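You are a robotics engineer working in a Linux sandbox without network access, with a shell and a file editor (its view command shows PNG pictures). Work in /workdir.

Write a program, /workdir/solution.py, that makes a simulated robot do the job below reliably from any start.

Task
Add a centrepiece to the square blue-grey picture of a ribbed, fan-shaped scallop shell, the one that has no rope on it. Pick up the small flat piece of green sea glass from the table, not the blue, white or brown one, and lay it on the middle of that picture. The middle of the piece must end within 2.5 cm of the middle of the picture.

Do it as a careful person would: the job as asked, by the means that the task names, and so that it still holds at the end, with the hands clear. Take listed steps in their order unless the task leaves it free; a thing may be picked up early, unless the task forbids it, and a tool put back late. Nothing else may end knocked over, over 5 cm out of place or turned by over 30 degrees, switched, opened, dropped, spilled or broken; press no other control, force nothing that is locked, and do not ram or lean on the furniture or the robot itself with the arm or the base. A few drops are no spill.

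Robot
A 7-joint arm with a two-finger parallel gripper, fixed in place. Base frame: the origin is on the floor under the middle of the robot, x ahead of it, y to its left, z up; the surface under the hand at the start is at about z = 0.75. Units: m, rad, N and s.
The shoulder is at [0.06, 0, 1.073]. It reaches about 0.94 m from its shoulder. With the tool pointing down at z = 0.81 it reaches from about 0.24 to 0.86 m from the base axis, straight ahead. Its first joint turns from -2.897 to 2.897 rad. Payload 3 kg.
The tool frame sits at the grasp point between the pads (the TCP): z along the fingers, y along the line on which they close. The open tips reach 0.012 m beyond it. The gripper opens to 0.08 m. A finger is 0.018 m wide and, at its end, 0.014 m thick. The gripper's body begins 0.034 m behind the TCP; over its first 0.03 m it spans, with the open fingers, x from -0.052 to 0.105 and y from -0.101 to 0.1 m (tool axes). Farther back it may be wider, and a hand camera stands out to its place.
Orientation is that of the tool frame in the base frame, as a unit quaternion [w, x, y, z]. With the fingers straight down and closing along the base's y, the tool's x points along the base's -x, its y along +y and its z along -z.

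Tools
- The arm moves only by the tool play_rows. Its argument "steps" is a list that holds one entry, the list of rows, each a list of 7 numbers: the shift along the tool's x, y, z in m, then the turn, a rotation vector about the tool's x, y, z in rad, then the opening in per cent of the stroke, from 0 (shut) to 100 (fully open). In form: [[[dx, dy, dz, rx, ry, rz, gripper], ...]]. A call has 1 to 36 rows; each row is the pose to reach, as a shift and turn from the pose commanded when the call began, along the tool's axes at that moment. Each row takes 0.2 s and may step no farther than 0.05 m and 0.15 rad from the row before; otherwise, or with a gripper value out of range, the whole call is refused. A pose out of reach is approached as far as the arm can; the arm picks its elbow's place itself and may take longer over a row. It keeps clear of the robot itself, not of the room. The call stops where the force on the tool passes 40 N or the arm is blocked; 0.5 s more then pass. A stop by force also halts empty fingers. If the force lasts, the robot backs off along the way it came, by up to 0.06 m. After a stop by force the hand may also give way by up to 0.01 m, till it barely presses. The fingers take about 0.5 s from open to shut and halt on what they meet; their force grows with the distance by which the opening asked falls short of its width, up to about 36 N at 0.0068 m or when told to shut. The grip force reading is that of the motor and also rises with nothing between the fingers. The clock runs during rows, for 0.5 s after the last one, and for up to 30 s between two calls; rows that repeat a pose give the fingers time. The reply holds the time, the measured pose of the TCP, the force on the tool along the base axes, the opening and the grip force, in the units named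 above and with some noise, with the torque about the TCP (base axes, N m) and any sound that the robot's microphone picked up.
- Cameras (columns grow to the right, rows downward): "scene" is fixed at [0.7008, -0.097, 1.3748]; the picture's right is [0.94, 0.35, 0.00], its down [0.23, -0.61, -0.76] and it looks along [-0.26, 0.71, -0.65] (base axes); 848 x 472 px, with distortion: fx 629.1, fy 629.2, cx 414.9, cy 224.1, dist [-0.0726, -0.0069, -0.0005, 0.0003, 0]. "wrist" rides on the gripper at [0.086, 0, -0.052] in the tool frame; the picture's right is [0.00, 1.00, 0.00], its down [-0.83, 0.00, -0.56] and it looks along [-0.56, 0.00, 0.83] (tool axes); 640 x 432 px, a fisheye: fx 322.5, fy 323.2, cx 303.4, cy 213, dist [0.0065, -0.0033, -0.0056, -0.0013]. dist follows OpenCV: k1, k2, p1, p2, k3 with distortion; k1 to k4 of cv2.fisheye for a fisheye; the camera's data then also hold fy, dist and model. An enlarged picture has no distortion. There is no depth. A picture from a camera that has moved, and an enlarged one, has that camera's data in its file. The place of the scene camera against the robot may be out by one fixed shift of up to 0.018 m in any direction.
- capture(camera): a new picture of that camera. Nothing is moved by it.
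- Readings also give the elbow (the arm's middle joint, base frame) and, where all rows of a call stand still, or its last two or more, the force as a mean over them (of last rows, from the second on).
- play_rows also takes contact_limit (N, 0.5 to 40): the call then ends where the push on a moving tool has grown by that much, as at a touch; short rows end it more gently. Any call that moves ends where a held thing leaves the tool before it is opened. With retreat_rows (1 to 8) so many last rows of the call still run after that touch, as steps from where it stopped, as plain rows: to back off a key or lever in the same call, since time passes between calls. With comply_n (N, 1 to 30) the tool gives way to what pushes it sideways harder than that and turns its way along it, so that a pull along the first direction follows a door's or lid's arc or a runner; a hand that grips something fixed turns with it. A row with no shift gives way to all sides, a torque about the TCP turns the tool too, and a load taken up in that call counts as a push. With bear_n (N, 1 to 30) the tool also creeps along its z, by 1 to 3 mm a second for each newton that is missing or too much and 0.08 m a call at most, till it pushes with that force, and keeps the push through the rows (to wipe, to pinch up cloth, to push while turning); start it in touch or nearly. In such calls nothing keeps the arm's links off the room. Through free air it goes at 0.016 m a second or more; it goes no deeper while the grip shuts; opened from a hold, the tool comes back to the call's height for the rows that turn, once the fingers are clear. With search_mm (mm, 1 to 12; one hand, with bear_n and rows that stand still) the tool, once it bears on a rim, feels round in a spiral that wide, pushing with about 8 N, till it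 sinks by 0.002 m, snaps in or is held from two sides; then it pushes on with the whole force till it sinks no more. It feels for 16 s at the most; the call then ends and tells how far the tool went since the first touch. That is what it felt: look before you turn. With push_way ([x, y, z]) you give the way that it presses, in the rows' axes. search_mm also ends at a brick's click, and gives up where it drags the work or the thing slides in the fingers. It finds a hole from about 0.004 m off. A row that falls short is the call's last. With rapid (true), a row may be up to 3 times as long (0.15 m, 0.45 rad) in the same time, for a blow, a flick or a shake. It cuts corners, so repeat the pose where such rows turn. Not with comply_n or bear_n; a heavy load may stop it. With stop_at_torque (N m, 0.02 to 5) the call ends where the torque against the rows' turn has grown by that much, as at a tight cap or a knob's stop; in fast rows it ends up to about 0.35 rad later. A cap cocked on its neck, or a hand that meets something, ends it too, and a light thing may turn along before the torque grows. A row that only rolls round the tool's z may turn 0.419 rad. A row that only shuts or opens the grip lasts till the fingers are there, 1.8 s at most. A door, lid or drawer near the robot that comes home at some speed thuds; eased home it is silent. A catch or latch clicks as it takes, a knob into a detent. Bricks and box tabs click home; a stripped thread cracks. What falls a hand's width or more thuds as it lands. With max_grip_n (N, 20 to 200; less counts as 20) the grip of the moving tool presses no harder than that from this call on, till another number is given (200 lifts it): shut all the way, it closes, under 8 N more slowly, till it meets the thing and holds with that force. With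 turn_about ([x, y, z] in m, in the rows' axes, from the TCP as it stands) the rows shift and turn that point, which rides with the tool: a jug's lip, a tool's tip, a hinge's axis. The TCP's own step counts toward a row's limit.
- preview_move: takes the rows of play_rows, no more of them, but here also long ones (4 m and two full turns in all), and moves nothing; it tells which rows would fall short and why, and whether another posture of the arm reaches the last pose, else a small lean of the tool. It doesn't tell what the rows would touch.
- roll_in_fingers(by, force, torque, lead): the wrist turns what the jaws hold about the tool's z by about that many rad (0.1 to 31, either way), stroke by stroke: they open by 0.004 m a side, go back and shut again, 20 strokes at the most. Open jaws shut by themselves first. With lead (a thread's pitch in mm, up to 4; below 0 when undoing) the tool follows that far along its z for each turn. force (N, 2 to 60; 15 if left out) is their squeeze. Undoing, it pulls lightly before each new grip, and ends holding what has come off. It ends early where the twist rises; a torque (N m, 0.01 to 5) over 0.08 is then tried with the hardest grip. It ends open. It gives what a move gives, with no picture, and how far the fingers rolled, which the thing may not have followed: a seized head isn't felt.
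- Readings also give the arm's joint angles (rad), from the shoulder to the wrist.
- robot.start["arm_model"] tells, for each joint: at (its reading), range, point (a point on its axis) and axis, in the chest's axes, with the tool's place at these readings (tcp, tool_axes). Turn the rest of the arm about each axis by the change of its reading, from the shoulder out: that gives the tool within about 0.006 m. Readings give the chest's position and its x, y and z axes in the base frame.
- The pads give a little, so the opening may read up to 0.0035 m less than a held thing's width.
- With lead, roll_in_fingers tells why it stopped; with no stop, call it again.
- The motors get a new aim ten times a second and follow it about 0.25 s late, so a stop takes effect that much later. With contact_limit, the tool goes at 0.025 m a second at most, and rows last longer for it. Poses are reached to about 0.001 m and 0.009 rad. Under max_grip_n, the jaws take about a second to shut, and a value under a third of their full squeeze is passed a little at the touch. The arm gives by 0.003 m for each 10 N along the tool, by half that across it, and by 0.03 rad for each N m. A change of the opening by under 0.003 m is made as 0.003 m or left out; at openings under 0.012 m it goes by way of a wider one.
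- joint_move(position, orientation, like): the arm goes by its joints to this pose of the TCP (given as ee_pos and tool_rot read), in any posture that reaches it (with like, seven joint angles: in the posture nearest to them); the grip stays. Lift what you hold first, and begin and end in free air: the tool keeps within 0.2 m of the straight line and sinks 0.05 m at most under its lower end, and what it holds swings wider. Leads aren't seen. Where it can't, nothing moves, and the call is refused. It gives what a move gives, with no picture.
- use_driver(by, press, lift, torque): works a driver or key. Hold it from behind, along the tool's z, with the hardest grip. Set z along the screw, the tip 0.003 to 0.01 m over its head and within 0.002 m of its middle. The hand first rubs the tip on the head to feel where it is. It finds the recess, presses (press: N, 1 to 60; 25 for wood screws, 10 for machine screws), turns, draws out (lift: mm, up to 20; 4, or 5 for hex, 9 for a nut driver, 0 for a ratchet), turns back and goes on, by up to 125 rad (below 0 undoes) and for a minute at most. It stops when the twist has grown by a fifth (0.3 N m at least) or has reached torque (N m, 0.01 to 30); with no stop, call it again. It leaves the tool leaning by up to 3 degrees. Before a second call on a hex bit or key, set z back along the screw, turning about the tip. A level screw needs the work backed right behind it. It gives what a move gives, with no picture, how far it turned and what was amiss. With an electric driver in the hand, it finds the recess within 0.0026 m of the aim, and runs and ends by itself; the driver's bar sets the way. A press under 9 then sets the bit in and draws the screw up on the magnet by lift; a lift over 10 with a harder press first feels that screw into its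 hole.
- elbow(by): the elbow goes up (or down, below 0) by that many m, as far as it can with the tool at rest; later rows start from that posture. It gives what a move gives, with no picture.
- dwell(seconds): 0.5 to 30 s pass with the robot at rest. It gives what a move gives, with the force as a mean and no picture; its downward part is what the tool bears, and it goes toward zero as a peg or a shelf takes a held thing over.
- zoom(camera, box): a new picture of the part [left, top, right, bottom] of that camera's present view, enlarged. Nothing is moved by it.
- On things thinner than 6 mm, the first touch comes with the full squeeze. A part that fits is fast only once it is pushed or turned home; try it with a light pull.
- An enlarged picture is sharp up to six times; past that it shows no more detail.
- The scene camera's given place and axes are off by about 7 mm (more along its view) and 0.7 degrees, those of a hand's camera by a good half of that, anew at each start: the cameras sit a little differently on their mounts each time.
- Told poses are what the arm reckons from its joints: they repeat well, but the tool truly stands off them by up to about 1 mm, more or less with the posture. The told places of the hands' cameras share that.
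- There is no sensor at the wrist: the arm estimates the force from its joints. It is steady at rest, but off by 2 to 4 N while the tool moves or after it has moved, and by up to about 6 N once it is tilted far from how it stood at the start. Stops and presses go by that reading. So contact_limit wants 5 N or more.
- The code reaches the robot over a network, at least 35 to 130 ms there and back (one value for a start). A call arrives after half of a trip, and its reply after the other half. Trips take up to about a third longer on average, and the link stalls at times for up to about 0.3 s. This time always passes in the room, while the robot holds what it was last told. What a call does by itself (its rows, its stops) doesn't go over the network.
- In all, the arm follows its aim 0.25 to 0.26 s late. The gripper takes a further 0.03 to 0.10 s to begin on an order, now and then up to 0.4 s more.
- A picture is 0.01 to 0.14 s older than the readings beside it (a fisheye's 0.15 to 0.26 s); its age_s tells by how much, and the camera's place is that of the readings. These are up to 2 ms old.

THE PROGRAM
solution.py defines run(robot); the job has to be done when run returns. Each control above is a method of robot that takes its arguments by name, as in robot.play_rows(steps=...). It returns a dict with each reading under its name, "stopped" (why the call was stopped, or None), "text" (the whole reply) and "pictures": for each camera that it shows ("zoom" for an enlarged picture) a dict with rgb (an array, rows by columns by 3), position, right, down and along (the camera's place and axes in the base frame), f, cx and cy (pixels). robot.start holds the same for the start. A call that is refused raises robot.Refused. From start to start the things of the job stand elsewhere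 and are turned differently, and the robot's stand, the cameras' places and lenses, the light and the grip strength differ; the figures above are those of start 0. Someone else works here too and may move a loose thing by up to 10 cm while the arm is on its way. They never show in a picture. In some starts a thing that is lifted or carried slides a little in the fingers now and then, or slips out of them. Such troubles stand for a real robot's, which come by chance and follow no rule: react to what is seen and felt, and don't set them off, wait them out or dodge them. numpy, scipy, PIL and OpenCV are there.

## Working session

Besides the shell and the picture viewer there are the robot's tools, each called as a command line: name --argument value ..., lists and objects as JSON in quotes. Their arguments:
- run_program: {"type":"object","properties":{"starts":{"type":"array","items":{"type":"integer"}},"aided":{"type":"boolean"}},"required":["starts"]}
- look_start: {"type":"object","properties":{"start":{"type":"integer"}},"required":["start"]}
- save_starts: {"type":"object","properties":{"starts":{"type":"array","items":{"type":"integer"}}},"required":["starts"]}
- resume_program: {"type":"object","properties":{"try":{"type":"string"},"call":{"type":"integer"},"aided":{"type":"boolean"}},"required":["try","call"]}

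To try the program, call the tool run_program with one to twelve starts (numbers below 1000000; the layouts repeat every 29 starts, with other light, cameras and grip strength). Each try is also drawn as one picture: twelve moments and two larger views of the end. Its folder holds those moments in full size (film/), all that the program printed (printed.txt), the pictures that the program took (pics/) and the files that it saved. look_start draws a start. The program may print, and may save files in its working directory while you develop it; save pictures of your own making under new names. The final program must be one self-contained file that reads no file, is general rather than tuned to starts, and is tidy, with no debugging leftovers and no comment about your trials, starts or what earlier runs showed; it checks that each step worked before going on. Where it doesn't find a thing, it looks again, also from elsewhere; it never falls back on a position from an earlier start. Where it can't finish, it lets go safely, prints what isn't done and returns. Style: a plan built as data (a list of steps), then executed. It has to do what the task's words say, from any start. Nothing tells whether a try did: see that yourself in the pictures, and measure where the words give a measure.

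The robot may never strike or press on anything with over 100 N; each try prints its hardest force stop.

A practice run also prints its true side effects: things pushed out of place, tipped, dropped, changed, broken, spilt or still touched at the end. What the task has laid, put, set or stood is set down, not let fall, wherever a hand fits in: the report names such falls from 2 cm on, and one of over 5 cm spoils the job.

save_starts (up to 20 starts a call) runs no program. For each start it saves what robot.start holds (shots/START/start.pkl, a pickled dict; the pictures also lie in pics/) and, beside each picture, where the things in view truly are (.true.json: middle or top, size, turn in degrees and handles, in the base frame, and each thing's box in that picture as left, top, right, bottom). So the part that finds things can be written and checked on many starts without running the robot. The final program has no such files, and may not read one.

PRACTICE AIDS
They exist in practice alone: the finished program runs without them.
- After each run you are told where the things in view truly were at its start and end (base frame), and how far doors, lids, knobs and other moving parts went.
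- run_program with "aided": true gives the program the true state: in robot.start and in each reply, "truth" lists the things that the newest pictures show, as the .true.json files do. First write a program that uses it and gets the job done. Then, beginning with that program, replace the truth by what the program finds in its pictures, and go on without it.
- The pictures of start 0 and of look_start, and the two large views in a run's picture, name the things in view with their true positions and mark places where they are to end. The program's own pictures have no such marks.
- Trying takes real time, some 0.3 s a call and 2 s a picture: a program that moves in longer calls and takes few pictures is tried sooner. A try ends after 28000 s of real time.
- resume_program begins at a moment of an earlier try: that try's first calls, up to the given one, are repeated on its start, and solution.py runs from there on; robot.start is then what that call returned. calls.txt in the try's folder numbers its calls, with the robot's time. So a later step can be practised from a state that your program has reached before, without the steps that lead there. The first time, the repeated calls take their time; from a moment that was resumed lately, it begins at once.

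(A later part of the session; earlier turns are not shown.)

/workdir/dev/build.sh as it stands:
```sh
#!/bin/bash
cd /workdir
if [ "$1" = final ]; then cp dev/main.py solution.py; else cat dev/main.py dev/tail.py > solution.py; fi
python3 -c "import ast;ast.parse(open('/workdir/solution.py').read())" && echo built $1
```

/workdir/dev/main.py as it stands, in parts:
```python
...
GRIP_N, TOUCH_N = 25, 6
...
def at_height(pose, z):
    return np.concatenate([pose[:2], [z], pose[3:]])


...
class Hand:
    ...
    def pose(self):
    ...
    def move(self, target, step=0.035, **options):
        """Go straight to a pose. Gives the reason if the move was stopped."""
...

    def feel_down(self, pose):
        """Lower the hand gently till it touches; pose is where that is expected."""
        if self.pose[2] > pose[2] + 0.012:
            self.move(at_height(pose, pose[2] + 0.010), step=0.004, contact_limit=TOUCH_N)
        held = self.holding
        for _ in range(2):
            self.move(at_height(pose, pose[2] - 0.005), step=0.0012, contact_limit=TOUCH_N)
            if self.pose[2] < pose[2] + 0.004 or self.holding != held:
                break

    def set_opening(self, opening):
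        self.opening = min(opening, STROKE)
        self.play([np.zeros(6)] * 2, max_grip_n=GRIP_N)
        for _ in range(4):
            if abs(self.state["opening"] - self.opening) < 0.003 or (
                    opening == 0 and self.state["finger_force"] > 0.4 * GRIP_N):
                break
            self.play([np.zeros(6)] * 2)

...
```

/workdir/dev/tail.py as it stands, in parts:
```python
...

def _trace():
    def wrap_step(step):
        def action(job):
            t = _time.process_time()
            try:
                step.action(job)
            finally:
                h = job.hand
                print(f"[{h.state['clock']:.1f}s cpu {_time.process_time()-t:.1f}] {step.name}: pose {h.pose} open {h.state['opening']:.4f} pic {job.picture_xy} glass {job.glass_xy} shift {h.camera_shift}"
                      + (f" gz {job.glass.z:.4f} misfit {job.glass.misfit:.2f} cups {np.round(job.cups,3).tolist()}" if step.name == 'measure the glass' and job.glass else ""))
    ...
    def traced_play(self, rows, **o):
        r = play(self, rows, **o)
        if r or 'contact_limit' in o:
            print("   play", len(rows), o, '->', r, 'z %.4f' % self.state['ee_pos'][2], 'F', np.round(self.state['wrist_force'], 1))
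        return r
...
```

View /workdir/runs/007_start0/film.png

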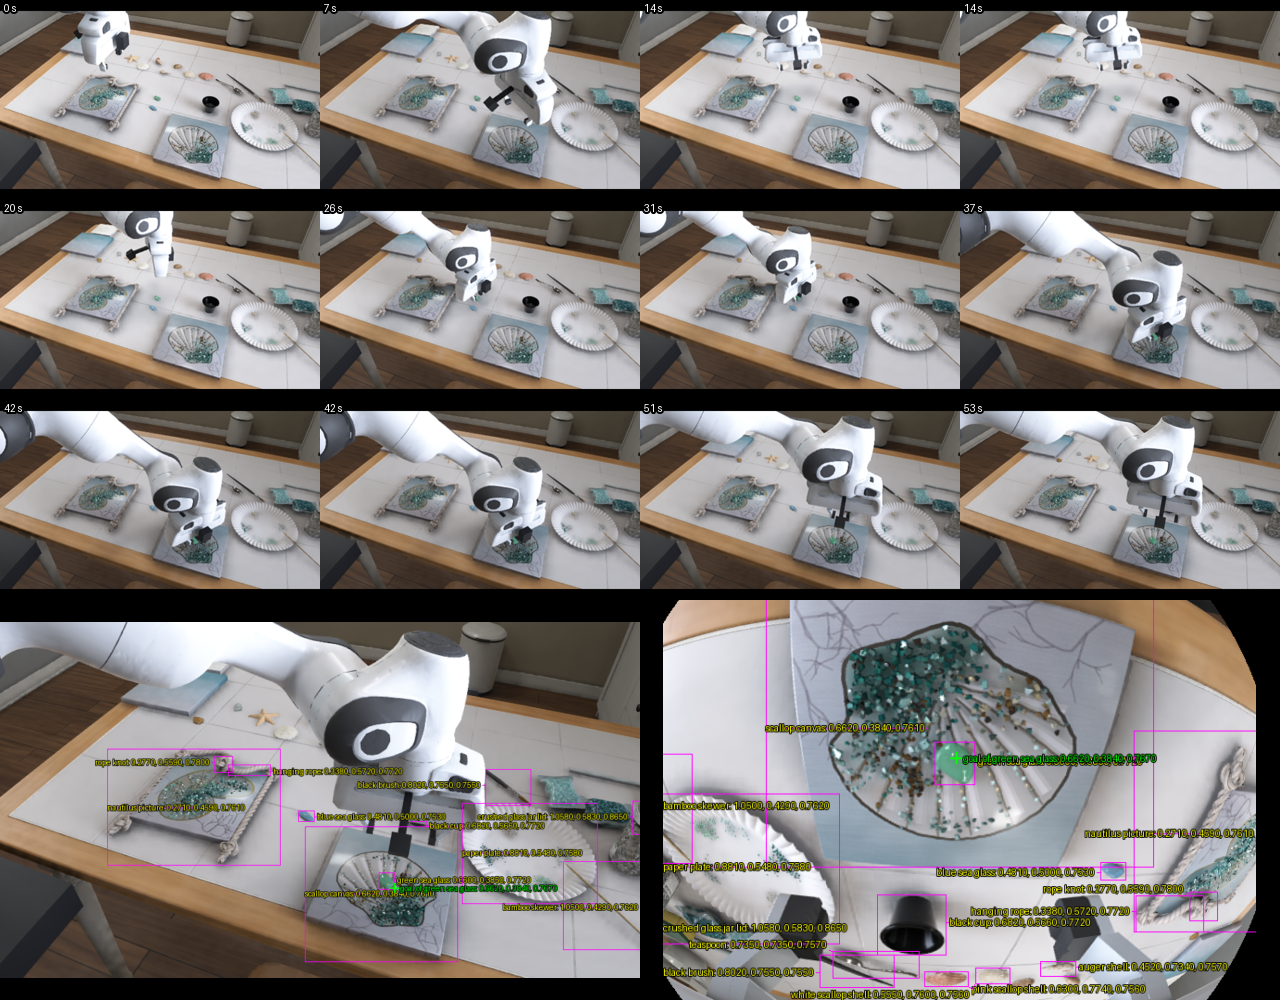

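```bash
cd /workdir && cat runs/007_start0/printed.txt | head -20; cat runs/007_start0/calls.txt | cut -c1-150; ls runs/007_start0 runs/007_start0/pics
```

```text
   scallop [0.96 0.25 0.23] (array([0.6431, 0.399 ]), np.float64(0.009), np.float64(1.0009))
[0.0s cpu 1.3] find the picture: pose [ 0.3873  0.404   1.0084 -0.002   0.      0.    ] open 0.0800 pic [0.6431 0.399 ] glass None shift [0. 0. 0.]
   scallop [0.91 0.21 0.16] (array([0.663 , 0.3799]), np.float64(-0.002), np.float64(1.0388))
   scallop [0.97 0.19 0.08] (array([0.6648, 0.3829]), np.float64(0.001), np.float64(1.0395))
   scallop [0.95 0.21 0.18] (array([0.6644, 0.3855]), np.float64(0.003), np.float64(1.0361))
[10.2s cpu 1.0] measure the picture: pose [ 0.6634  0.3812  0.9105  2.0621 -0.0003 -0.0045] open 0.0800 pic [0.6622 0.3836] glass None shift [-0.0024  0.0026  0.0072]
[10.2s cpu 0.2] find the glass: pose [ 0.6634  0.3812  0.9105  2.0621 -0.0003 -0.0045] open 0.0800 pic [0.6622 0.3836] glass [0.4544 0.5741] shift [-0.0024  0.0026  0.0072]
   triangulate [0.4766 0.5575 0.7531] miss 0.0003 [array([0.4765, 0.5573]), array([0.4767, 0.5578])]
[17.4s cpu 0.3] measure the glass: pose [ 0.4772  0.5569  0.8908  0.4313 -0.0009  0.0039] open 0.0800 pic [0.6622 0.3836] glass [0.4766 0.5575] shift [-0.0024  0.0026  0.0072] gz 0.7530 misfit 0.16 cups [[0.692, 0.579]]
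   grasp twist, lean, aside, opening [-1.28    0.      0.      0.0321]
[23.3s cpu 0.2] line up: pose [ 0.4772  0.5574  0.8    -0.3497  0.0039 -0.0007] open 0.0320 pic [0.6622 0.3836] glass [0.477  0.5571] shift [-0.0024  0.0026  0.0072]
   play 9 {'contact_limit': 6} -> None z 0.7718 F [-1.3 -0.2  0.5]
   play 14 {'contact_limit': 6} -> stopped in row 14: the force on the tool changed by as much as was asked; the commanded pose now lies on the row's line, as far along as the tool got z 0.7624 F [-0.9 -0.5 -1. ]
[31.3s cpu 0.0] grip: pose [ 0.4769  0.5576  0.7625 -0.3477 -0.0003 -0.002 ] open 0.0180 pic [0.6622 0.3836] glass [0.477  0.5571] shift [-0.0024  0.0026  0.0072]
[35.7s cpu 0.0] carry: pose [ 0.6621  0.3828  0.8004 -0.7086  0.0026  0.0012] open 0.0180 pic [0.6622 0.3836] glass [0.6621 0.3828] shift [-0.0024  0.0026  0.0072]
   scallop [0.89 0.4  0.33] (array([0.663 , 0.3827]), np.float64(-0.003), np.float64(1.0016))
   play 4 {'contact_limit': 6} -> None z 0.7914 F [ 0.3 -0.3 -0.2]
   play 14 {'contact_limit': 6} -> stopped in row 12: the force on the tool changed by as much as was asked; the commanded pose now lies on the row's line, as far along as the tool got z 0.7830 F [ 0.6 -0.2  1. ]
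[43.7s cpu 0.3] set down: pose [ 0.6632  0.3827  0.7829 -0.7086  0.0007  0.0019] open 0.0320 pic [0.663  0.3827] glass [0.6632 0.3832] shift [-0.0024  0.0026  0.0072]
   triangulate [0.6606 0.3839 0.7721] miss 0.0001 [array([0.6702, 0.3844]), array([0.6588, 0.3936])]
1 3.7 s play_rows
2 3.8 s capture
3 7.0 s play_rows
4 7.1 s capture
5 10.2 s play_rows
6 10.3 s capture
7 13.6 s play_rows
8 13.7 s capture
9 17.4 s play_rows
10 17.5 s capture
11 19.9 s play_rows
12 22.1 s play_rows
13 23.3 s play_rows
14 23.4 s capture
15 25.9 s play_rows
16 29.3 s play_rows
17 29.4 s capture
18 31.3 s play_rows
19 32.7 s play_rows
20 35.7 s play_rows
21 36.7 s play_rows
22 36.8 s capture
23 38.2 s play_rows
24 39.6 s play_rows
25 42.5 s play_rows
26 43.7 s play_rows
27 45.1 s play_rows
28 47.3 s play_rows
29 47.4 s capture
30 51.1 s play_rows
31 51.2 s capture
32 53.2 s play_rows
runs/007_start0:
calls.txt
film
film.png
pics
printed.txt
solution.py

runs/007_start0/pics:
000_scene.json
000_scene.png
000_wrist.json
000_wrist.png
002_wrist.json
002_wrist.png
005_wrist.json
005_wrist.png
007_wrist.json
007_wrist.png
010_wrist.json
010_wrist.png
012_wrist.json
012_wrist.png
017_wrist.json
017_wrist.png
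021_wrist.json
021_wrist.png
028_wrist.json
028_wrist.png
036_wrist.json
036_wrist.png
039_wrist.json
039_wrist.png
```

```bash
cd /workdir && python3 - <<'EOF'
s=open('dev/tail.py').read()
s=s.replace("def _trace():\n","_builtin_print = print\n\n\ndef _log(*a):\n    with open('trace.txt', 'a') as f:\n        _builtin_print(*a, file=f)\n\n\ndef print(*a):\n    _log('>>>', *a)\n    _builtin_print(*a)\n\n\ndef _trace():\n    print = _log\n")
s=s.replace("'->', r, 'z","'->', r and r[:60], 'z")
open('dev/tail.py','w').write(s)
EOF
dev/build.sh
```

```text
built
```

run_program --starts '[9,11,12,13,14,1]'

```text
start 9: the program ran to its end; ended at 53 s after 32 calls; force stops 0; side effects: none; picture: runs/008_start9/film.png
truly, at the start (base frame, m): green sea glass middle [0.383, 0.53, 0.753], turned -78.0 degrees; scallop canvas top [0.612, 0.385, 0.767], turned -180.0 degrees; nautilus picture middle [0.221, 0.459, 0.761], turned -177.0 degrees; blue sea glass middle [0.431, 0.5, 0.753], turned -180.0 degrees; hanging rope middle [0.288, 0.572, 0.772]; rope knot middle [0.227, 0.559, 0.78], turned 180.0 degrees; scallop canvas middle [0.612, 0.385, 0.761], turned -180.0 degrees; hanging rope middle [0.179, 0.603, 0.76]; black cup middle [0.632, 0.567, 0.772], turned -180.0 degrees; auger shell middle [0.402, 0.734, 0.757], turned -160.0 degrees
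truly, at the end (base frame, m): green sea glass middle [0.61, 0.383, 0.772], turned -102.0 degrees; scallop canvas top [0.612, 0.385, 0.767], turned -180.0 degrees; scallop canvas middle [0.612, 0.385, 0.761], turned -180.0 degrees; black cup middle [0.632, 0.567, 0.772], turned -180.0 degrees; blue sea glass middle [0.431, 0.5, 0.753], turned -180.0 degrees; paper plate middle [0.831, 0.548, 0.758], turned -180.0 degrees; teaspoon middle [0.685, 0.735, 0.757], turned -30.0 degrees; hanging rope middle [0.288, 0.572, 0.772]; white scallop shell middle [0.505, 0.76, 0.756], turned 150.0 degrees; pink scallop shell middle [0.58, 0.775, 0.756], turned -165.0 degrees; black brush middle [0.752, 0.755, 0.755], turned -41.0 degrees; bamboo skewer middle [1.0, 0.43, 0.762], turned -124.0 degrees; nautilus picture middle [0.221, 0.459, 0.761], turned -177.0 degrees; rope knot middle [0.227, 0.559, 0.78], turned 180.0 degrees; crushed glass jar lid middle [1.007, 0.583, 0.865], turned -172.0 degrees; crushed glass jar middle [1.007, 0.583, 0.809], turned -172.0 degrees
Done: the green sea glass lies 0.1 cm from the middle of the scallop picture.

start 11: the program ran to its end; ended at 51 s after 32 calls; force stops 0; side effects: none; picture: runs/008_start11/film.png
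truly, at the start (base frame, m): green sea glass middle [0.434, 0.45, 0.753], turned -177.0 degrees; scallop canvas top [0.612, 0.385, 0.767], turned -180.0 degrees
truly, at the end (base frame, m): green sea glass middle [0.611, 0.385, 0.772], turned 167.0 degrees; scallop canvas top [0.612, 0.385, 0.767], turned -180.0 degrees; scallop canvas middle [0.612, 0.385, 0.761], turned -180.0 degrees; black cup middle [0.632, 0.567, 0.772], turned -180.0 degrees; blue sea glass middle [0.431, 0.5, 0.753], turned -180.0 degrees; paper plate middle [0.831, 0.548, 0.758], turned -180.0 degrees; teaspoon middle [0.685, 0.735, 0.757], turned -30.0 degrees; hanging rope middle [0.288, 0.572, 0.772]; bamboo skewer middle [1.0, 0.43, 0.762], turned -124.0 degrees; black brush middle [0.752, 0.755, 0.755], turned -41.0 degrees; pink scallop shell middle [0.58, 0.775, 0.756], turned -165.0 degrees; white scallop shell middle [0.505, 0.76, 0.756], turned 150.0 degrees; nautilus picture middle [0.221, 0.459, 0.761], turned -177.0 degrees; crushed glass jar lid middle [1.007, 0.583, 0.865], turned -172.0 degrees; auger shell middle [0.402, 0.734, 0.757], turned -160.0 degrees; crushed glass jar middle [1.007, 0.583, 0.809], turned -172.0 degrees
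Done: the green sea glass lies 0.0 cm from the middle of the scallop picture.

start 12: the program ran to its end; ended at 55 s after 32 calls; force stops 0; side effects: none; picture: runs/008_start12/film.png
truly, at the start (base frame, m): green sea glass middle [0.45, 0.612, 0.753], turned 92.0 degrees; scallop canvas top [0.612, 0.384, 0.767], turned -180.0 degrees; nautilus picture middle [0.221, 0.459, 0.761], turned -177.0 degrees; rope knot middle [0.227, 0.559, 0.78], turned 180.0 degrees; hanging rope middle [0.179, 0.603, 0.76]; hanging rope middle [0.288, 0.572, 0.772]; brown sea glass middle [0.064, 0.726, 0.753], turned -39.0 degrees
truly, at the end (base frame, m): green sea glass middle [0.614, 0.386, 0.773], turned 71.0 degrees; scallop canvas top [0.612, 0.384, 0.767], turned -180.0 degrees; scallop canvas middle [0.612, 0.384, 0.761], turned -180.0 degrees; black cup middle [0.632, 0.566, 0.772], turned 180.0 degrees; blue sea glass middle [0.431, 0.5, 0.753], turned 180.0 degrees; paper plate middle [0.831, 0.548, 0.758], turned 180.0 degrees; teaspoon middle [0.685, 0.735, 0.757], turned -30.0 degrees; hanging rope middle [0.288, 0.572, 0.772]; white scallop shell middle [0.505, 0.76, 0.756], turned 150.0 degrees; pink scallop shell middle [0.58, 0.774, 0.756], turned -165.0 degrees; black brush middle [0.752, 0.755, 0.755], turned -41.0 degrees; bamboo skewer middle [1.0, 0.429, 0.762], turned -124.0 degrees; nautilus picture middle [0.221, 0.459, 0.761], turned -177.0 degrees; auger shell middle [0.402, 0.734, 0.757], turned -160.0 degrees; rope knot middle [0.227, 0.559, 0.78], turned 180.0 degrees; crushed glass jar lid middle [1.008, 0.583, 0.865], turned -172.0 degrees
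Done: the green sea glass lies 0.1 cm from the middle of the scallop picture.

start 13: the program ran to its end; ended at 54 s after 32 calls; force stops 1, the hardest at 40 N; side effects: none; picture: runs/008_start13/film.png
truly, at the start (base frame, m): green sea glass middle [0.313, 0.256, 0.753], turned -153.0 degrees; scallop canvas top [0.612, 0.384, 0.767], turned -180.0 degrees
truly, at the end (base frame, m): green sea glass middle [0.609, 0.386, 0.772], turned -168.0 degrees; scallop canvas top [0.612, 0.384, 0.767], turned -180.0 degrees; scallop canvas middle [0.612, 0.384, 0.761], turned -180.0 degrees; black cup middle [0.632, 0.566, 0.772], turned 180.0 degrees; blue sea glass middle [0.431, 0.5, 0.753], turned 180.0 degrees; paper plate middle [0.831, 0.548, 0.758], turned 180.0 degrees; teaspoon middle [0.685, 0.735, 0.757], turned -30.0 degrees; hanging rope middle [0.288, 0.572, 0.772]; bamboo skewer middle [1.0, 0.429, 0.762], turned -124.0 degrees; black brush middle [0.752, 0.755, 0.755], turned -41.0 degrees; pink scallop shell middle [0.58, 0.774, 0.756], turned -165.0 degrees; white scallop shell middle [0.505, 0.76, 0.756], turned 150.0 degrees; nautilus picture middle [0.221, 0.459, 0.761], turned -177.0 degrees; auger shell middle [0.402, 0.734, 0.757], turned -160.0 degrees; crushed glass jar lid middle [1.008, 0.583, 0.865], turned -172.0 degrees; crushed glass jar middle [1.008, 0.583, 0.809], turned -172.0 degrees
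Done: the green sea glass lies 0.3 cm from the middle of the scallop picture.

start 14: the program ran to its end; ended at 53 s after 32 calls; force stops 0; side effects: none; picture: runs/008_start14/film.png
truly, at the start (base frame, m): green sea glass middle [0.529, 0.614, 0.753], turned 21.0 degrees; scallop canvas top [0.662, 0.435, 0.767], turned -180.0 degrees; nautilus picture middle [0.271, 0.509, 0.761], turned -177.0 degrees; rope knot middle [0.277, 0.609, 0.78], turned 180.0 degrees; hanging rope middle [0.338, 0.622, 0.772]; blue sea glass middle [0.481, 0.55, 0.753], turned -180.0 degrees; hanging rope middle [0.229, 0.653, 0.76]; scallop canvas middle [0.662, 0.435, 0.761], turned -180.0 degrees
truly, at the end (base frame, m): green sea glass middle [0.663, 0.434, 0.772], turned 5.0 degrees; scallop canvas top [0.662, 0.435, 0.767], turned -180.0 degrees; scallop canvas middle [0.662, 0.435, 0.761], turned -180.0 degrees; black cup middle [0.682, 0.617, 0.772], turned -180.0 degrees; blue sea glass middle [0.481, 0.55, 0.753], turned -180.0 degrees; paper plate middle [0.881, 0.598, 0.758], turned -180.0 degrees; teaspoon middle [0.735, 0.785, 0.757], turned -30.0 degrees; hanging rope middle [0.338, 0.622, 0.772]; bamboo skewer middle [1.05, 0.48, 0.762], turned -124.0 degrees; black brush middle [0.802, 0.805, 0.755], turned -41.0 degrees; pink scallop shell middle [0.63, 0.825, 0.756], turned -165.0 degrees; white scallop shell middle [0.555, 0.81, 0.756], turned 150.0 degrees; nautilus picture middle [0.271, 0.509, 0.761], turned -177.0 degrees; crushed glass jar lid middle [1.057, 0.633, 0.865], turned -172.0 degrees; auger shell middle [0.452, 0.784, 0.757], turned -160.0 degrees; crushed glass jar middle [1.057, 0.633, 0.809], turned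 -172.0 degrees
Done: the green sea glass lies 0.1 cm from the middle of the scallop picture.

start 1: the program ran to its end; ended at 49 s after 32 calls; force stops 0; side effects: none; picture: runs/008_start1/film.png
truly, at the start (base frame, m): green sea glass middle [0.459, 0.46, 0.753], turned -112.0 degrees; scallop canvas top [0.612, 0.434, 0.767], turned -180.0 degrees; blue sea glass middle [0.431, 0.55, 0.753], turned 180.0 degrees; scallop canvas middle [0.612, 0.434, 0.761], turned -180.0 degrees; nautilus picture middle [0.221, 0.509, 0.761], turned -177.0 degrees; hanging rope middle [0.288, 0.622, 0.772]; rope knot middle [0.227, 0.609, 0.78], turned 180.0 degrees; black cup middle [0.632, 0.616, 0.772], turned 180.0 degrees
truly, at the end (base frame, m): green sea glass middle [0.613, 0.435, 0.772], turned -124.0 degrees; scallop canvas top [0.613, 0.434, 0.767], turned -180.0 degrees; scallop canvas middle [0.613, 0.434, 0.761], turned -180.0 degrees; black cup middle [0.632, 0.616, 0.772], turned 180.0 degrees; blue sea glass middle [0.431, 0.55, 0.753], turned 180.0 degrees; paper plate middle [0.831, 0.598, 0.758], turned 180.0 degrees; teaspoon middle [0.685, 0.785, 0.757], turned -30.0 degrees; hanging rope middle [0.288, 0.622, 0.772]; pink scallop shell middle [0.58, 0.824, 0.756], turned -165.0 degrees; white scallop shell middle [0.505, 0.81, 0.756], turned 150.0 degrees; black brush middle [0.752, 0.805, 0.755], turned -41.0 degrees; bamboo skewer middle [1.0, 0.479, 0.762], turned -124.0 degrees; nautilus picture middle [0.221, 0.509, 0.761], turned -177.0 degrees; rope knot middle [0.227, 0.609, 0.78], turned 180.0 degrees; crushed glass jar middle [1.008, 0.633, 0.809], turned -172.0 degrees
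Done: the green sea glass lies 0.2 cm from the middle of the scallop picture.
```

```bash
cd /workdir && for s in 9 12 13 14; do echo == $s; cat runs/008_start$s/trace.txt | cut -c1-220 | sed 's/np.float64//g; s/array//g'; done
```

```text
== 9
   scallop [0.95 0.26 0.25] (([0.6048, 0.3707]), (0.001), (1.0054))
[0.0s cpu 1.2] find the picture: pose [ 0.3356  0.3358  0.9554 -0.004   0.      0.002 ] open 0.0800 pic [0.6048 0.3707] glass None shift [0. 0. 0.]
   scallop [0.95 0.18 0.24] (([0.6175, 0.3833]), (-0.011), (1.0484))
   scallop [0.97 0.21 0.23] (([0.6148, 0.3887]), (-0.0), (1.0502))
   scallop [0.95 0.26 0.16] (([0.609 , 0.3884]), (-0.002), (1.0496))
[10.4s cpu 1.0] measure the picture: pose [ 0.6123  0.3854  0.9097  2.1088  0.0015 -0.0055] open 0.0800 pic [0.612  0.3841] glass None shift [ 0.001  -0.0003  0.0092]
[10.4s cpu 0.1] find the glass: pose [ 0.6123  0.3854  0.9097  2.1088  0.0015 -0.0055] open 0.0800 pic [0.612  0.3841] glass [0.3743 0.5207] shift [ 0.001  -0.0003  0.0092]
   triangulate [0.3827 0.5312 0.753 ] miss 0.0002 [([0.3826, 0.5309]), ([0.3828, 0.5314])]
[17.0s cpu 0.3] measure the glass: pose [ 0.3826  0.5315  0.8903  0.5239 -0.0035  0.0053] open 0.0800 pic [0.612  0.3841] glass [0.3827 0.5311] shift [ 0.001  -0.0003  0.0092] gz 0.7530 misfit 0.15 cups []
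   grasp twist, lean, aside, opening [1.12   0.     0.     0.0324]
[24.1s cpu 0.2] line up: pose [0.3825 0.5304 0.8002 2.1445 0.     0.    ] open 0.0320 pic [0.612  0.3841] glass [0.383  0.5302] shift [ 0.001  -0.0003  0.0092]
   play 9 {'contact_limit': 6} -> None z 0.7721 F [-0.5 -0.2  0.5]
   play 14 {'contact_limit': 6} -> stopped in row 12: the force on the tool changed by as much  z 0.7622 F [-1.2 -0.1  0.5]
[31.9s cpu 0.0] grip: pose [0.3829 0.5311 0.7622 2.1445 0.     0.    ] open 0.0181 pic [0.612  0.3841] glass [0.383  0.5302] shift [ 0.001  -0.0003  0.0092]
[36.4s cpu 0.0] carry: pose [ 0.6116  0.384   0.7996  1.728  -0.0026 -0.003 ] open 0.0181 pic [0.612  0.3841] glass [0.6116 0.384 ] shift [ 0.001  -0.0003  0.0092]
   scallop [0.88 0.24 0.24] (([0.6115, 0.3841]), (0.003), (1.0066))
   play 4 {'contact_limit': 6} -> None z 0.7909 F [-0.6 -0.3  0.1]
   play 14 {'contact_limit': 6} -> stopped in row 12: the force on the tool changed by as much  z 0.7828 F [-0.9 -0.4  0.4]
[44.3s cpu 0.4] set down: pose [ 0.6114  0.384   0.7829  1.728  -0.0026 -0.003 ] open 0.0321 pic [0.6115 0.3841] glass [0.6119 0.3842] shift [ 0.001  -0.0003  0.0092]
   triangulate [0.611  0.3845 0.7714] miss 0.0000 [([0.6094, 0.3945]), ([0.621 , 0.3846])]
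   scallop [0.96 0.32 0.19] (([0.6122, 0.3839]), (0.003), (1.0022))
   scallop [0.95 0.28 0.2 ] (([0.6118, 0.3842]), (0.002), (0.9984))
[50.4s cpu 0.9] check: pose [0.6098 0.3947 0.8909 0.1141 0.0018 0.0041] open 0.0321 pic [0.6118 0.3842] glass [0.621  0.3846] shift [ 0.001  -0.0003  0.0092]
>>> Done: the green sea glass lies 0.1 cm from the middle of the scallop picture.
== 12
   scallop [0.89 0.31 0.21] (([0.6202, 0.3944]), (0.009), (1.0043))
[0.0s cpu 1.2] find the picture: pose [ 0.0241  0.45    1.0302 -0.002   0.      0.    ] open 0.0799 pic [0.6202 0.3944] glass None shift [0. 0. 0.]
   scallop [0.95 0.27 0.24] (([0.6145, 0.3859]), (0.001), (0.9791))
   scallop [0.97 0.29 0.29] (([0.6114, 0.3868]), (-0.004), (0.9863))
   scallop [0.95 0.19 0.19] (([0.6094, 0.3843]), (-0.005), (0.9844))
[12.0s cpu 1.0] measure the picture: pose [ 0.6122  0.3877  0.9099  2.115  -0.002  -0.0035] open 0.0799 pic [0.6123 0.3838] glass None shift [ 0.0032 -0.0024 -0.0033]
[12.0s cpu 0.2] find the glass: pose [ 0.6122  0.3877  0.9099  2.115  -0.002  -0.0035] open 0.0799 pic [0.6123 0.3838] glass [0.4539 0.6216] shift [ 0.0032 -0.0024 -0.0033]
   triangulate [0.4504 0.6102 0.7546] miss 0.0003 [([0.4499, 0.611 ]), ([0.4509, 0.6102])]
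[18.9s cpu 0.3] measure the glass: pose [ 0.4509  0.611   0.8894  0.5011 -0.0044  0.0009] open 0.0799 pic [0.6123 0.3838] glass [0.4504 0.6106] shift [ 0.0032 -0.0024 -0.0033] gz 0.7530 misfit 0.16 cups [[0.64, 0.573], [
   grasp twist, lean, aside, opening [1.04   0.     0.     0.0324]
[26.2s cpu 0.2] line up: pose [ 0.4509  0.6101  0.7991  2.0433 -0.0017  0.001 ] open 0.0335 pic [0.6123 0.3838] glass [0.4507 0.6115] shift [ 0.0032 -0.0024 -0.0033]
   play 8 {'contact_limit': 6} -> None z 0.7723 F [ 0.2 -0.4  1.7]
   play 14 {'contact_limit': 6} -> stopped in row 13: the force on the tool changed by as much  z 0.7628 F [-1.3 -0.5  0. ]
[33.1s cpu 0.0] grip: pose [ 0.4509  0.6113  0.7629  2.0433  0.0089 -0.0008] open 0.0176 pic [0.6123 0.3838] glass [0.4507 0.6115] shift [ 0.0032 -0.0024 -0.0033]
[38.0s cpu 0.0] carry: pose [0.6125 0.3831 0.8231 1.6486 0.0127 0.0019] open 0.0176 pic [0.6123 0.3838] glass [0.6125 0.3831] shift [ 0.0032 -0.0024 -0.0033]
   scallop [0.94 0.35 0.14] (([0.613 , 0.3839]), (-0.001), (1.0035))
   play 10 {'contact_limit': 6} -> None z 0.7914 F [-1.1 -0.3 -2.2]
   play 14 {'contact_limit': 6} -> stopped in row 11: the force on the tool changed by as much  z 0.7830 F [ 0.9 -1.6 -1.3]
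[46.7s cpu 0.4] set down: pose [0.613  0.3843 0.783  1.6486 0.0127 0.0019] open 0.0317 pic [0.613  0.3839] glass [0.6128 0.3841] shift [ 0.0032 -0.0024 -0.0033]
   triangulate [0.6141 0.3843 0.7729] miss 0.0005 [([0.6129, 0.3949]), ([0.6241, 0.3842])]
   scallop [0.95 0.2  0.13] (([0.613 , 0.3843]), (-0.002), (1.006))
   scallop [0.95 0.24 0.18] (([0.6126, 0.3837]), (0.002), (1.0043))
[52.7s cpu 0.9] check: pose [ 0.6122  0.395   0.89    0.1201 -0.0021  0.0019] open 0.0317 pic [0.6126 0.3837] glass [0.6241 0.3842] shift [ 0.0032 -0.0024 -0.0033]
>>> Done: the green sea glass lies 0.1 cm from the middle of the scallop picture.
== 13
   scallop [0.95 0.27 0.22] (([0.6211, 0.3598]), (0.0), (0.9818))
[0.0s cpu 1.1] find the picture: pose [ 0.4843  0.027   1.0124 -0.002   0.      0.    ] open 0.0800 pic [0.6211 0.3598] glass None shift [0. 0. 0.]
   scallop [0.97 0.27 0.17] (([0.6159, 0.3788]), (0.001), (1.0028))
   scallop [0.97 0.27 0.21] (([0.6184, 0.3866]), (0.007), (1.0065))
   scallop [0.93 0.27 0.23] (([0.6123, 0.3912]), (0.004), (1.0078))
[11.0s cpu 1.1] measure the picture: pose [0.6186 0.3863 0.9097 2.1078 0.004  0.007 ] open 0.0800 pic [0.612  0.3842] glass None shift [0.0052 0.0038 0.0011]
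[11.0s cpu 0.1] find the glass: pose [0.6186 0.3863 0.9097 2.1078 0.004  0.007 ] open 0.0800 pic [0.612  0.3842] glass [0.3281 0.2332] shift [0.0052 0.0038 0.0011]
   triangulate [0.313  0.2563 0.7539] miss 0.0007 [([0.3125, 0.2561]), ([0.3139, 0.257 ])]
[18.0s cpu 0.3] measure the glass: pose [ 0.3131  0.2566  0.8901  0.2912 -0.0006  0.004 ] open 0.0800 pic [0.612  0.3842] glass [0.3132 0.2566] shift [0.0052 0.0038 0.0011] gz 0.7530 misfit 0.29 cups []
   grasp twist, lean, aside, opening [0.     0.     0.     0.0307]
[24.8s cpu 0.1] line up: pose [ 0.3126  0.2566  0.8     0.7922  0.0026 -0.0011] open 0.0299 pic [0.612  0.3842] glass [0.3133 0.2576] shift [0.0052 0.0038 0.0011]
   play 9 {'contact_limit': 6} -> None z 0.7721 F [ 2.4 -0.7 -2. ]
   play 14 {'contact_limit': 6} -> stopped in row 11: the force on the tool passed its limit at z 0.7625 F [ 1.4 -1.6 -1. ]
[31.6s cpu 0.0] grip: pose [ 0.3129  0.2573  0.7625  0.7948 -0.0045  0.0003] open 0.0180 pic [0.612  0.3842] glass [0.3133 0.2576] shift [0.0052 0.0038 0.0011]
[36.4s cpu 0.0] carry: pose [ 0.6119  0.3839  0.8003  0.6113 -0.0056  0.0045] open 0.0180 pic [0.612  0.3842] glass [0.6119 0.3839] shift [0.0052 0.0038 0.0011]
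   scallop [0.94 0.23 0.25] (([0.6117, 0.3857]), (0.013), (1.0021))
   play 4 {'contact_limit': 6} -> None z 0.7915 F [ 0.8 -0.7 -0.6]
   play 14 {'contact_limit': 6} -> stopped in row 12: the force on the tool changed by as much  z 0.7819 F [-0.4  0.7  1.8]
[44.3s cpu 0.3] set down: pose [ 0.6115  0.3856  0.782   0.6113 -0.0056  0.0045] open 0.0320 pic [0.6117 0.3857] glass [0.6123 0.3857] shift [0.0052 0.0038 0.0011]
   triangulate [0.61   0.3867 0.7727] miss 0.0004 [([0.6208, 0.3879]), ([0.6075, 0.3967])]
   scallop [0.96 0.24 0.23] (([0.6123, 0.3847]), (0.006), (1.0016))
   scallop [0.96 0.22 0.23] (([0.612 , 0.3842]), (0.007), (1.003))
[51.3s cpu 0.9] check: pose [ 0.6203  0.3876  0.8902  1.7081  0.0015 -0.0013] open 0.0320 pic [0.612  0.3842] glass [0.6075 0.3967] shift [0.0052 0.0038 0.0011]
>>> Done: the green sea glass lies 0.3 cm from the middle of the scallop picture.
== 14
   scallop [0.95 0.22 0.23] (([0.6483, 0.4327]), (0.002), (0.9944))
[0.0s cpu 1.2] find the picture: pose [0.2957 0.3965 0.9624 0.     0.     0.    ] open 0.0800 pic [0.6483 0.4327] glass None shift [0. 0. 0.]
   scallop [0.96 0.32 0.21] (([0.6619, 0.432 ]), (-0.002), (0.9781))
   scallop [0.98 0.32 0.21] (([0.6645, 0.4343]), (-0.0), (0.9783))
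   scallop [0.93 0.18 0.17] (([0.6633, 0.437 ]), (0.001), (0.9795))
[10.8s cpu 1.0] measure the picture: pose [ 0.6657  0.4349  0.9099  2.1239 -0.0017  0.001 ] open 0.0800 pic [0.6618 0.4347] glass None shift [ 0.0031  0.0025 -0.0043]
[10.8s cpu 0.2] find the glass: pose [ 0.6657  0.4349  0.9099  2.1239 -0.0017  0.001 ] open 0.0800 pic [0.6618 0.4347] glass [0.5144 0.6118] shift [ 0.0031  0.0025 -0.0043]
   triangulate [0.527  0.6144 0.7533] miss 0.0001 [([0.527 , 0.6144]), ([0.5272, 0.6145])]
[17.7s cpu 0.4] measure the glass: pose [0.5265 0.614  0.8909 0.4191 0.     0.    ] open 0.0800 pic [0.6618 0.4347] glass [0.5271 0.6144] shift [ 0.0031  0.0025 -0.0043] gz 0.7530 misfit 0.16 cups [[0.687, 0.618], [0.689
   grasp twist, lean, aside, opening [-0.16    0.      0.      0.0319]
[22.8s cpu 0.1] line up: pose [ 0.5275  0.6142  0.8001  0.758   0.0007 -0.0019] open 0.0320 pic [0.6618 0.4347] glass [0.528  0.6154] shift [ 0.0031  0.0025 -0.0043]
   play 9 {'contact_limit': 6} -> None z 0.7717 F [-1.1 -1.3  1.6]
   play 14 {'contact_limit': 6} -> stopped in row 13: the force on the tool changed by as much  z 0.7626 F [-1.  -2.   1.5]
[30.8s cpu 0.0] grip: pose [ 0.5273  0.6157  0.7626  0.7562 -0.0041  0.0048] open 0.0182 pic [0.6618 0.4347] glass [0.528  0.6154] shift [ 0.0031  0.0025 -0.0043]
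[35.4s cpu 0.0] carry: pose [0.6627 0.4353 0.8255 0.4642 0.     0.    ] open 0.0182 pic [0.6618 0.4347] glass [0.6627 0.4353] shift [ 0.0031  0.0025 -0.0043]
   scallop [0.97 0.18 0.14] (([0.6626, 0.4353]), (0.001), (1.0016))
   play 10 {'contact_limit': 6} -> None z 0.7915 F [-0.8  0.7  1.3]
   play 14 {'contact_limit': 6} -> stopped in row 12: the force on the tool changed by as much  z 0.7821 F [-0.1 -1.4  1.2]
[44.4s cpu 0.3] set down: pose [ 0.6624  0.4353  0.7821  0.4642  0.0005 -0.0019] open 0.0322 pic [0.6626 0.4353] glass [0.6623 0.4353] shift [ 0.0031  0.0025 -0.0043]
   triangulate [0.6616 0.4346 0.7738] miss 0.0002 [([0.6724, 0.4357]), ([0.6589, 0.445 ])]
   scallop [0.96 0.24 0.2 ] (([0.6622, 0.4349]), (-0.001), (1.0026))
   scallop [0.95 0.27 0.15] (([0.6615, 0.435 ]), (0.0), (1.0016))
[51.0s cpu 0.9] check: pose [ 0.6729  0.436   0.8897  1.7194 -0.0056 -0.0004] open 0.0322 pic [0.6615 0.435 ] glass [0.6589 0.445 ] shift [ 0.0031  0.0025 -0.0043]
>>> Done: the green sea glass lies 0.1 cm from the middle of the scallop picture.
```

```bash
cd /workdir && python3 - <<'EOF'
s=open('dev/main.py').read()
old=s[s.index("    def feel_down(self, pose):"):s.index("    def set_opening(self, opening):")]
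new='''    def feel_down(self, pose):
        """Lower the hand ever more slowly till it touches; pose is where that is expected."""
        held = self.holding
        for above, step in ((0.010, 0.004), (0.003, 0.0012), (-0.005, 0.0006)):
            if self.pose[2] > pose[2] + above + step:
                self.move(at_height(pose, pose[2] + above), step=step, contact_limit=TOUCH_N)
            if self.holding != held:
                break

'''
s=s.replace(old,new)
open('dev/main.py','w').write(s)
t=open('dev/tail.py').read()
t=t.replace("r and r[:60]","r and r[:100]")
open('dev/tail.py','w').write(t)
EOF
dev/build.sh
cat > dev/tr.sh <<'EOF'
#!/bin/bash
# tr.sh run pattern starts...
r=$1; p=$2; shift; shift
for s in "$@"; do echo == $s; grep -E "$p" /workdir/runs/${r}_start$s/trace.txt | sed 's/np.float64//g; s/array//g; s/ shift \[.*\] gz/ gz/; s/ shift \[[^]]*\]$//; s/stopped in row/row/; s/the force on the tool changed by as much as was asked.*z 0/touch z 0/' | cut -c1-200; done
EOF
chmod +x dev/tr.sh
```

```text
built
```

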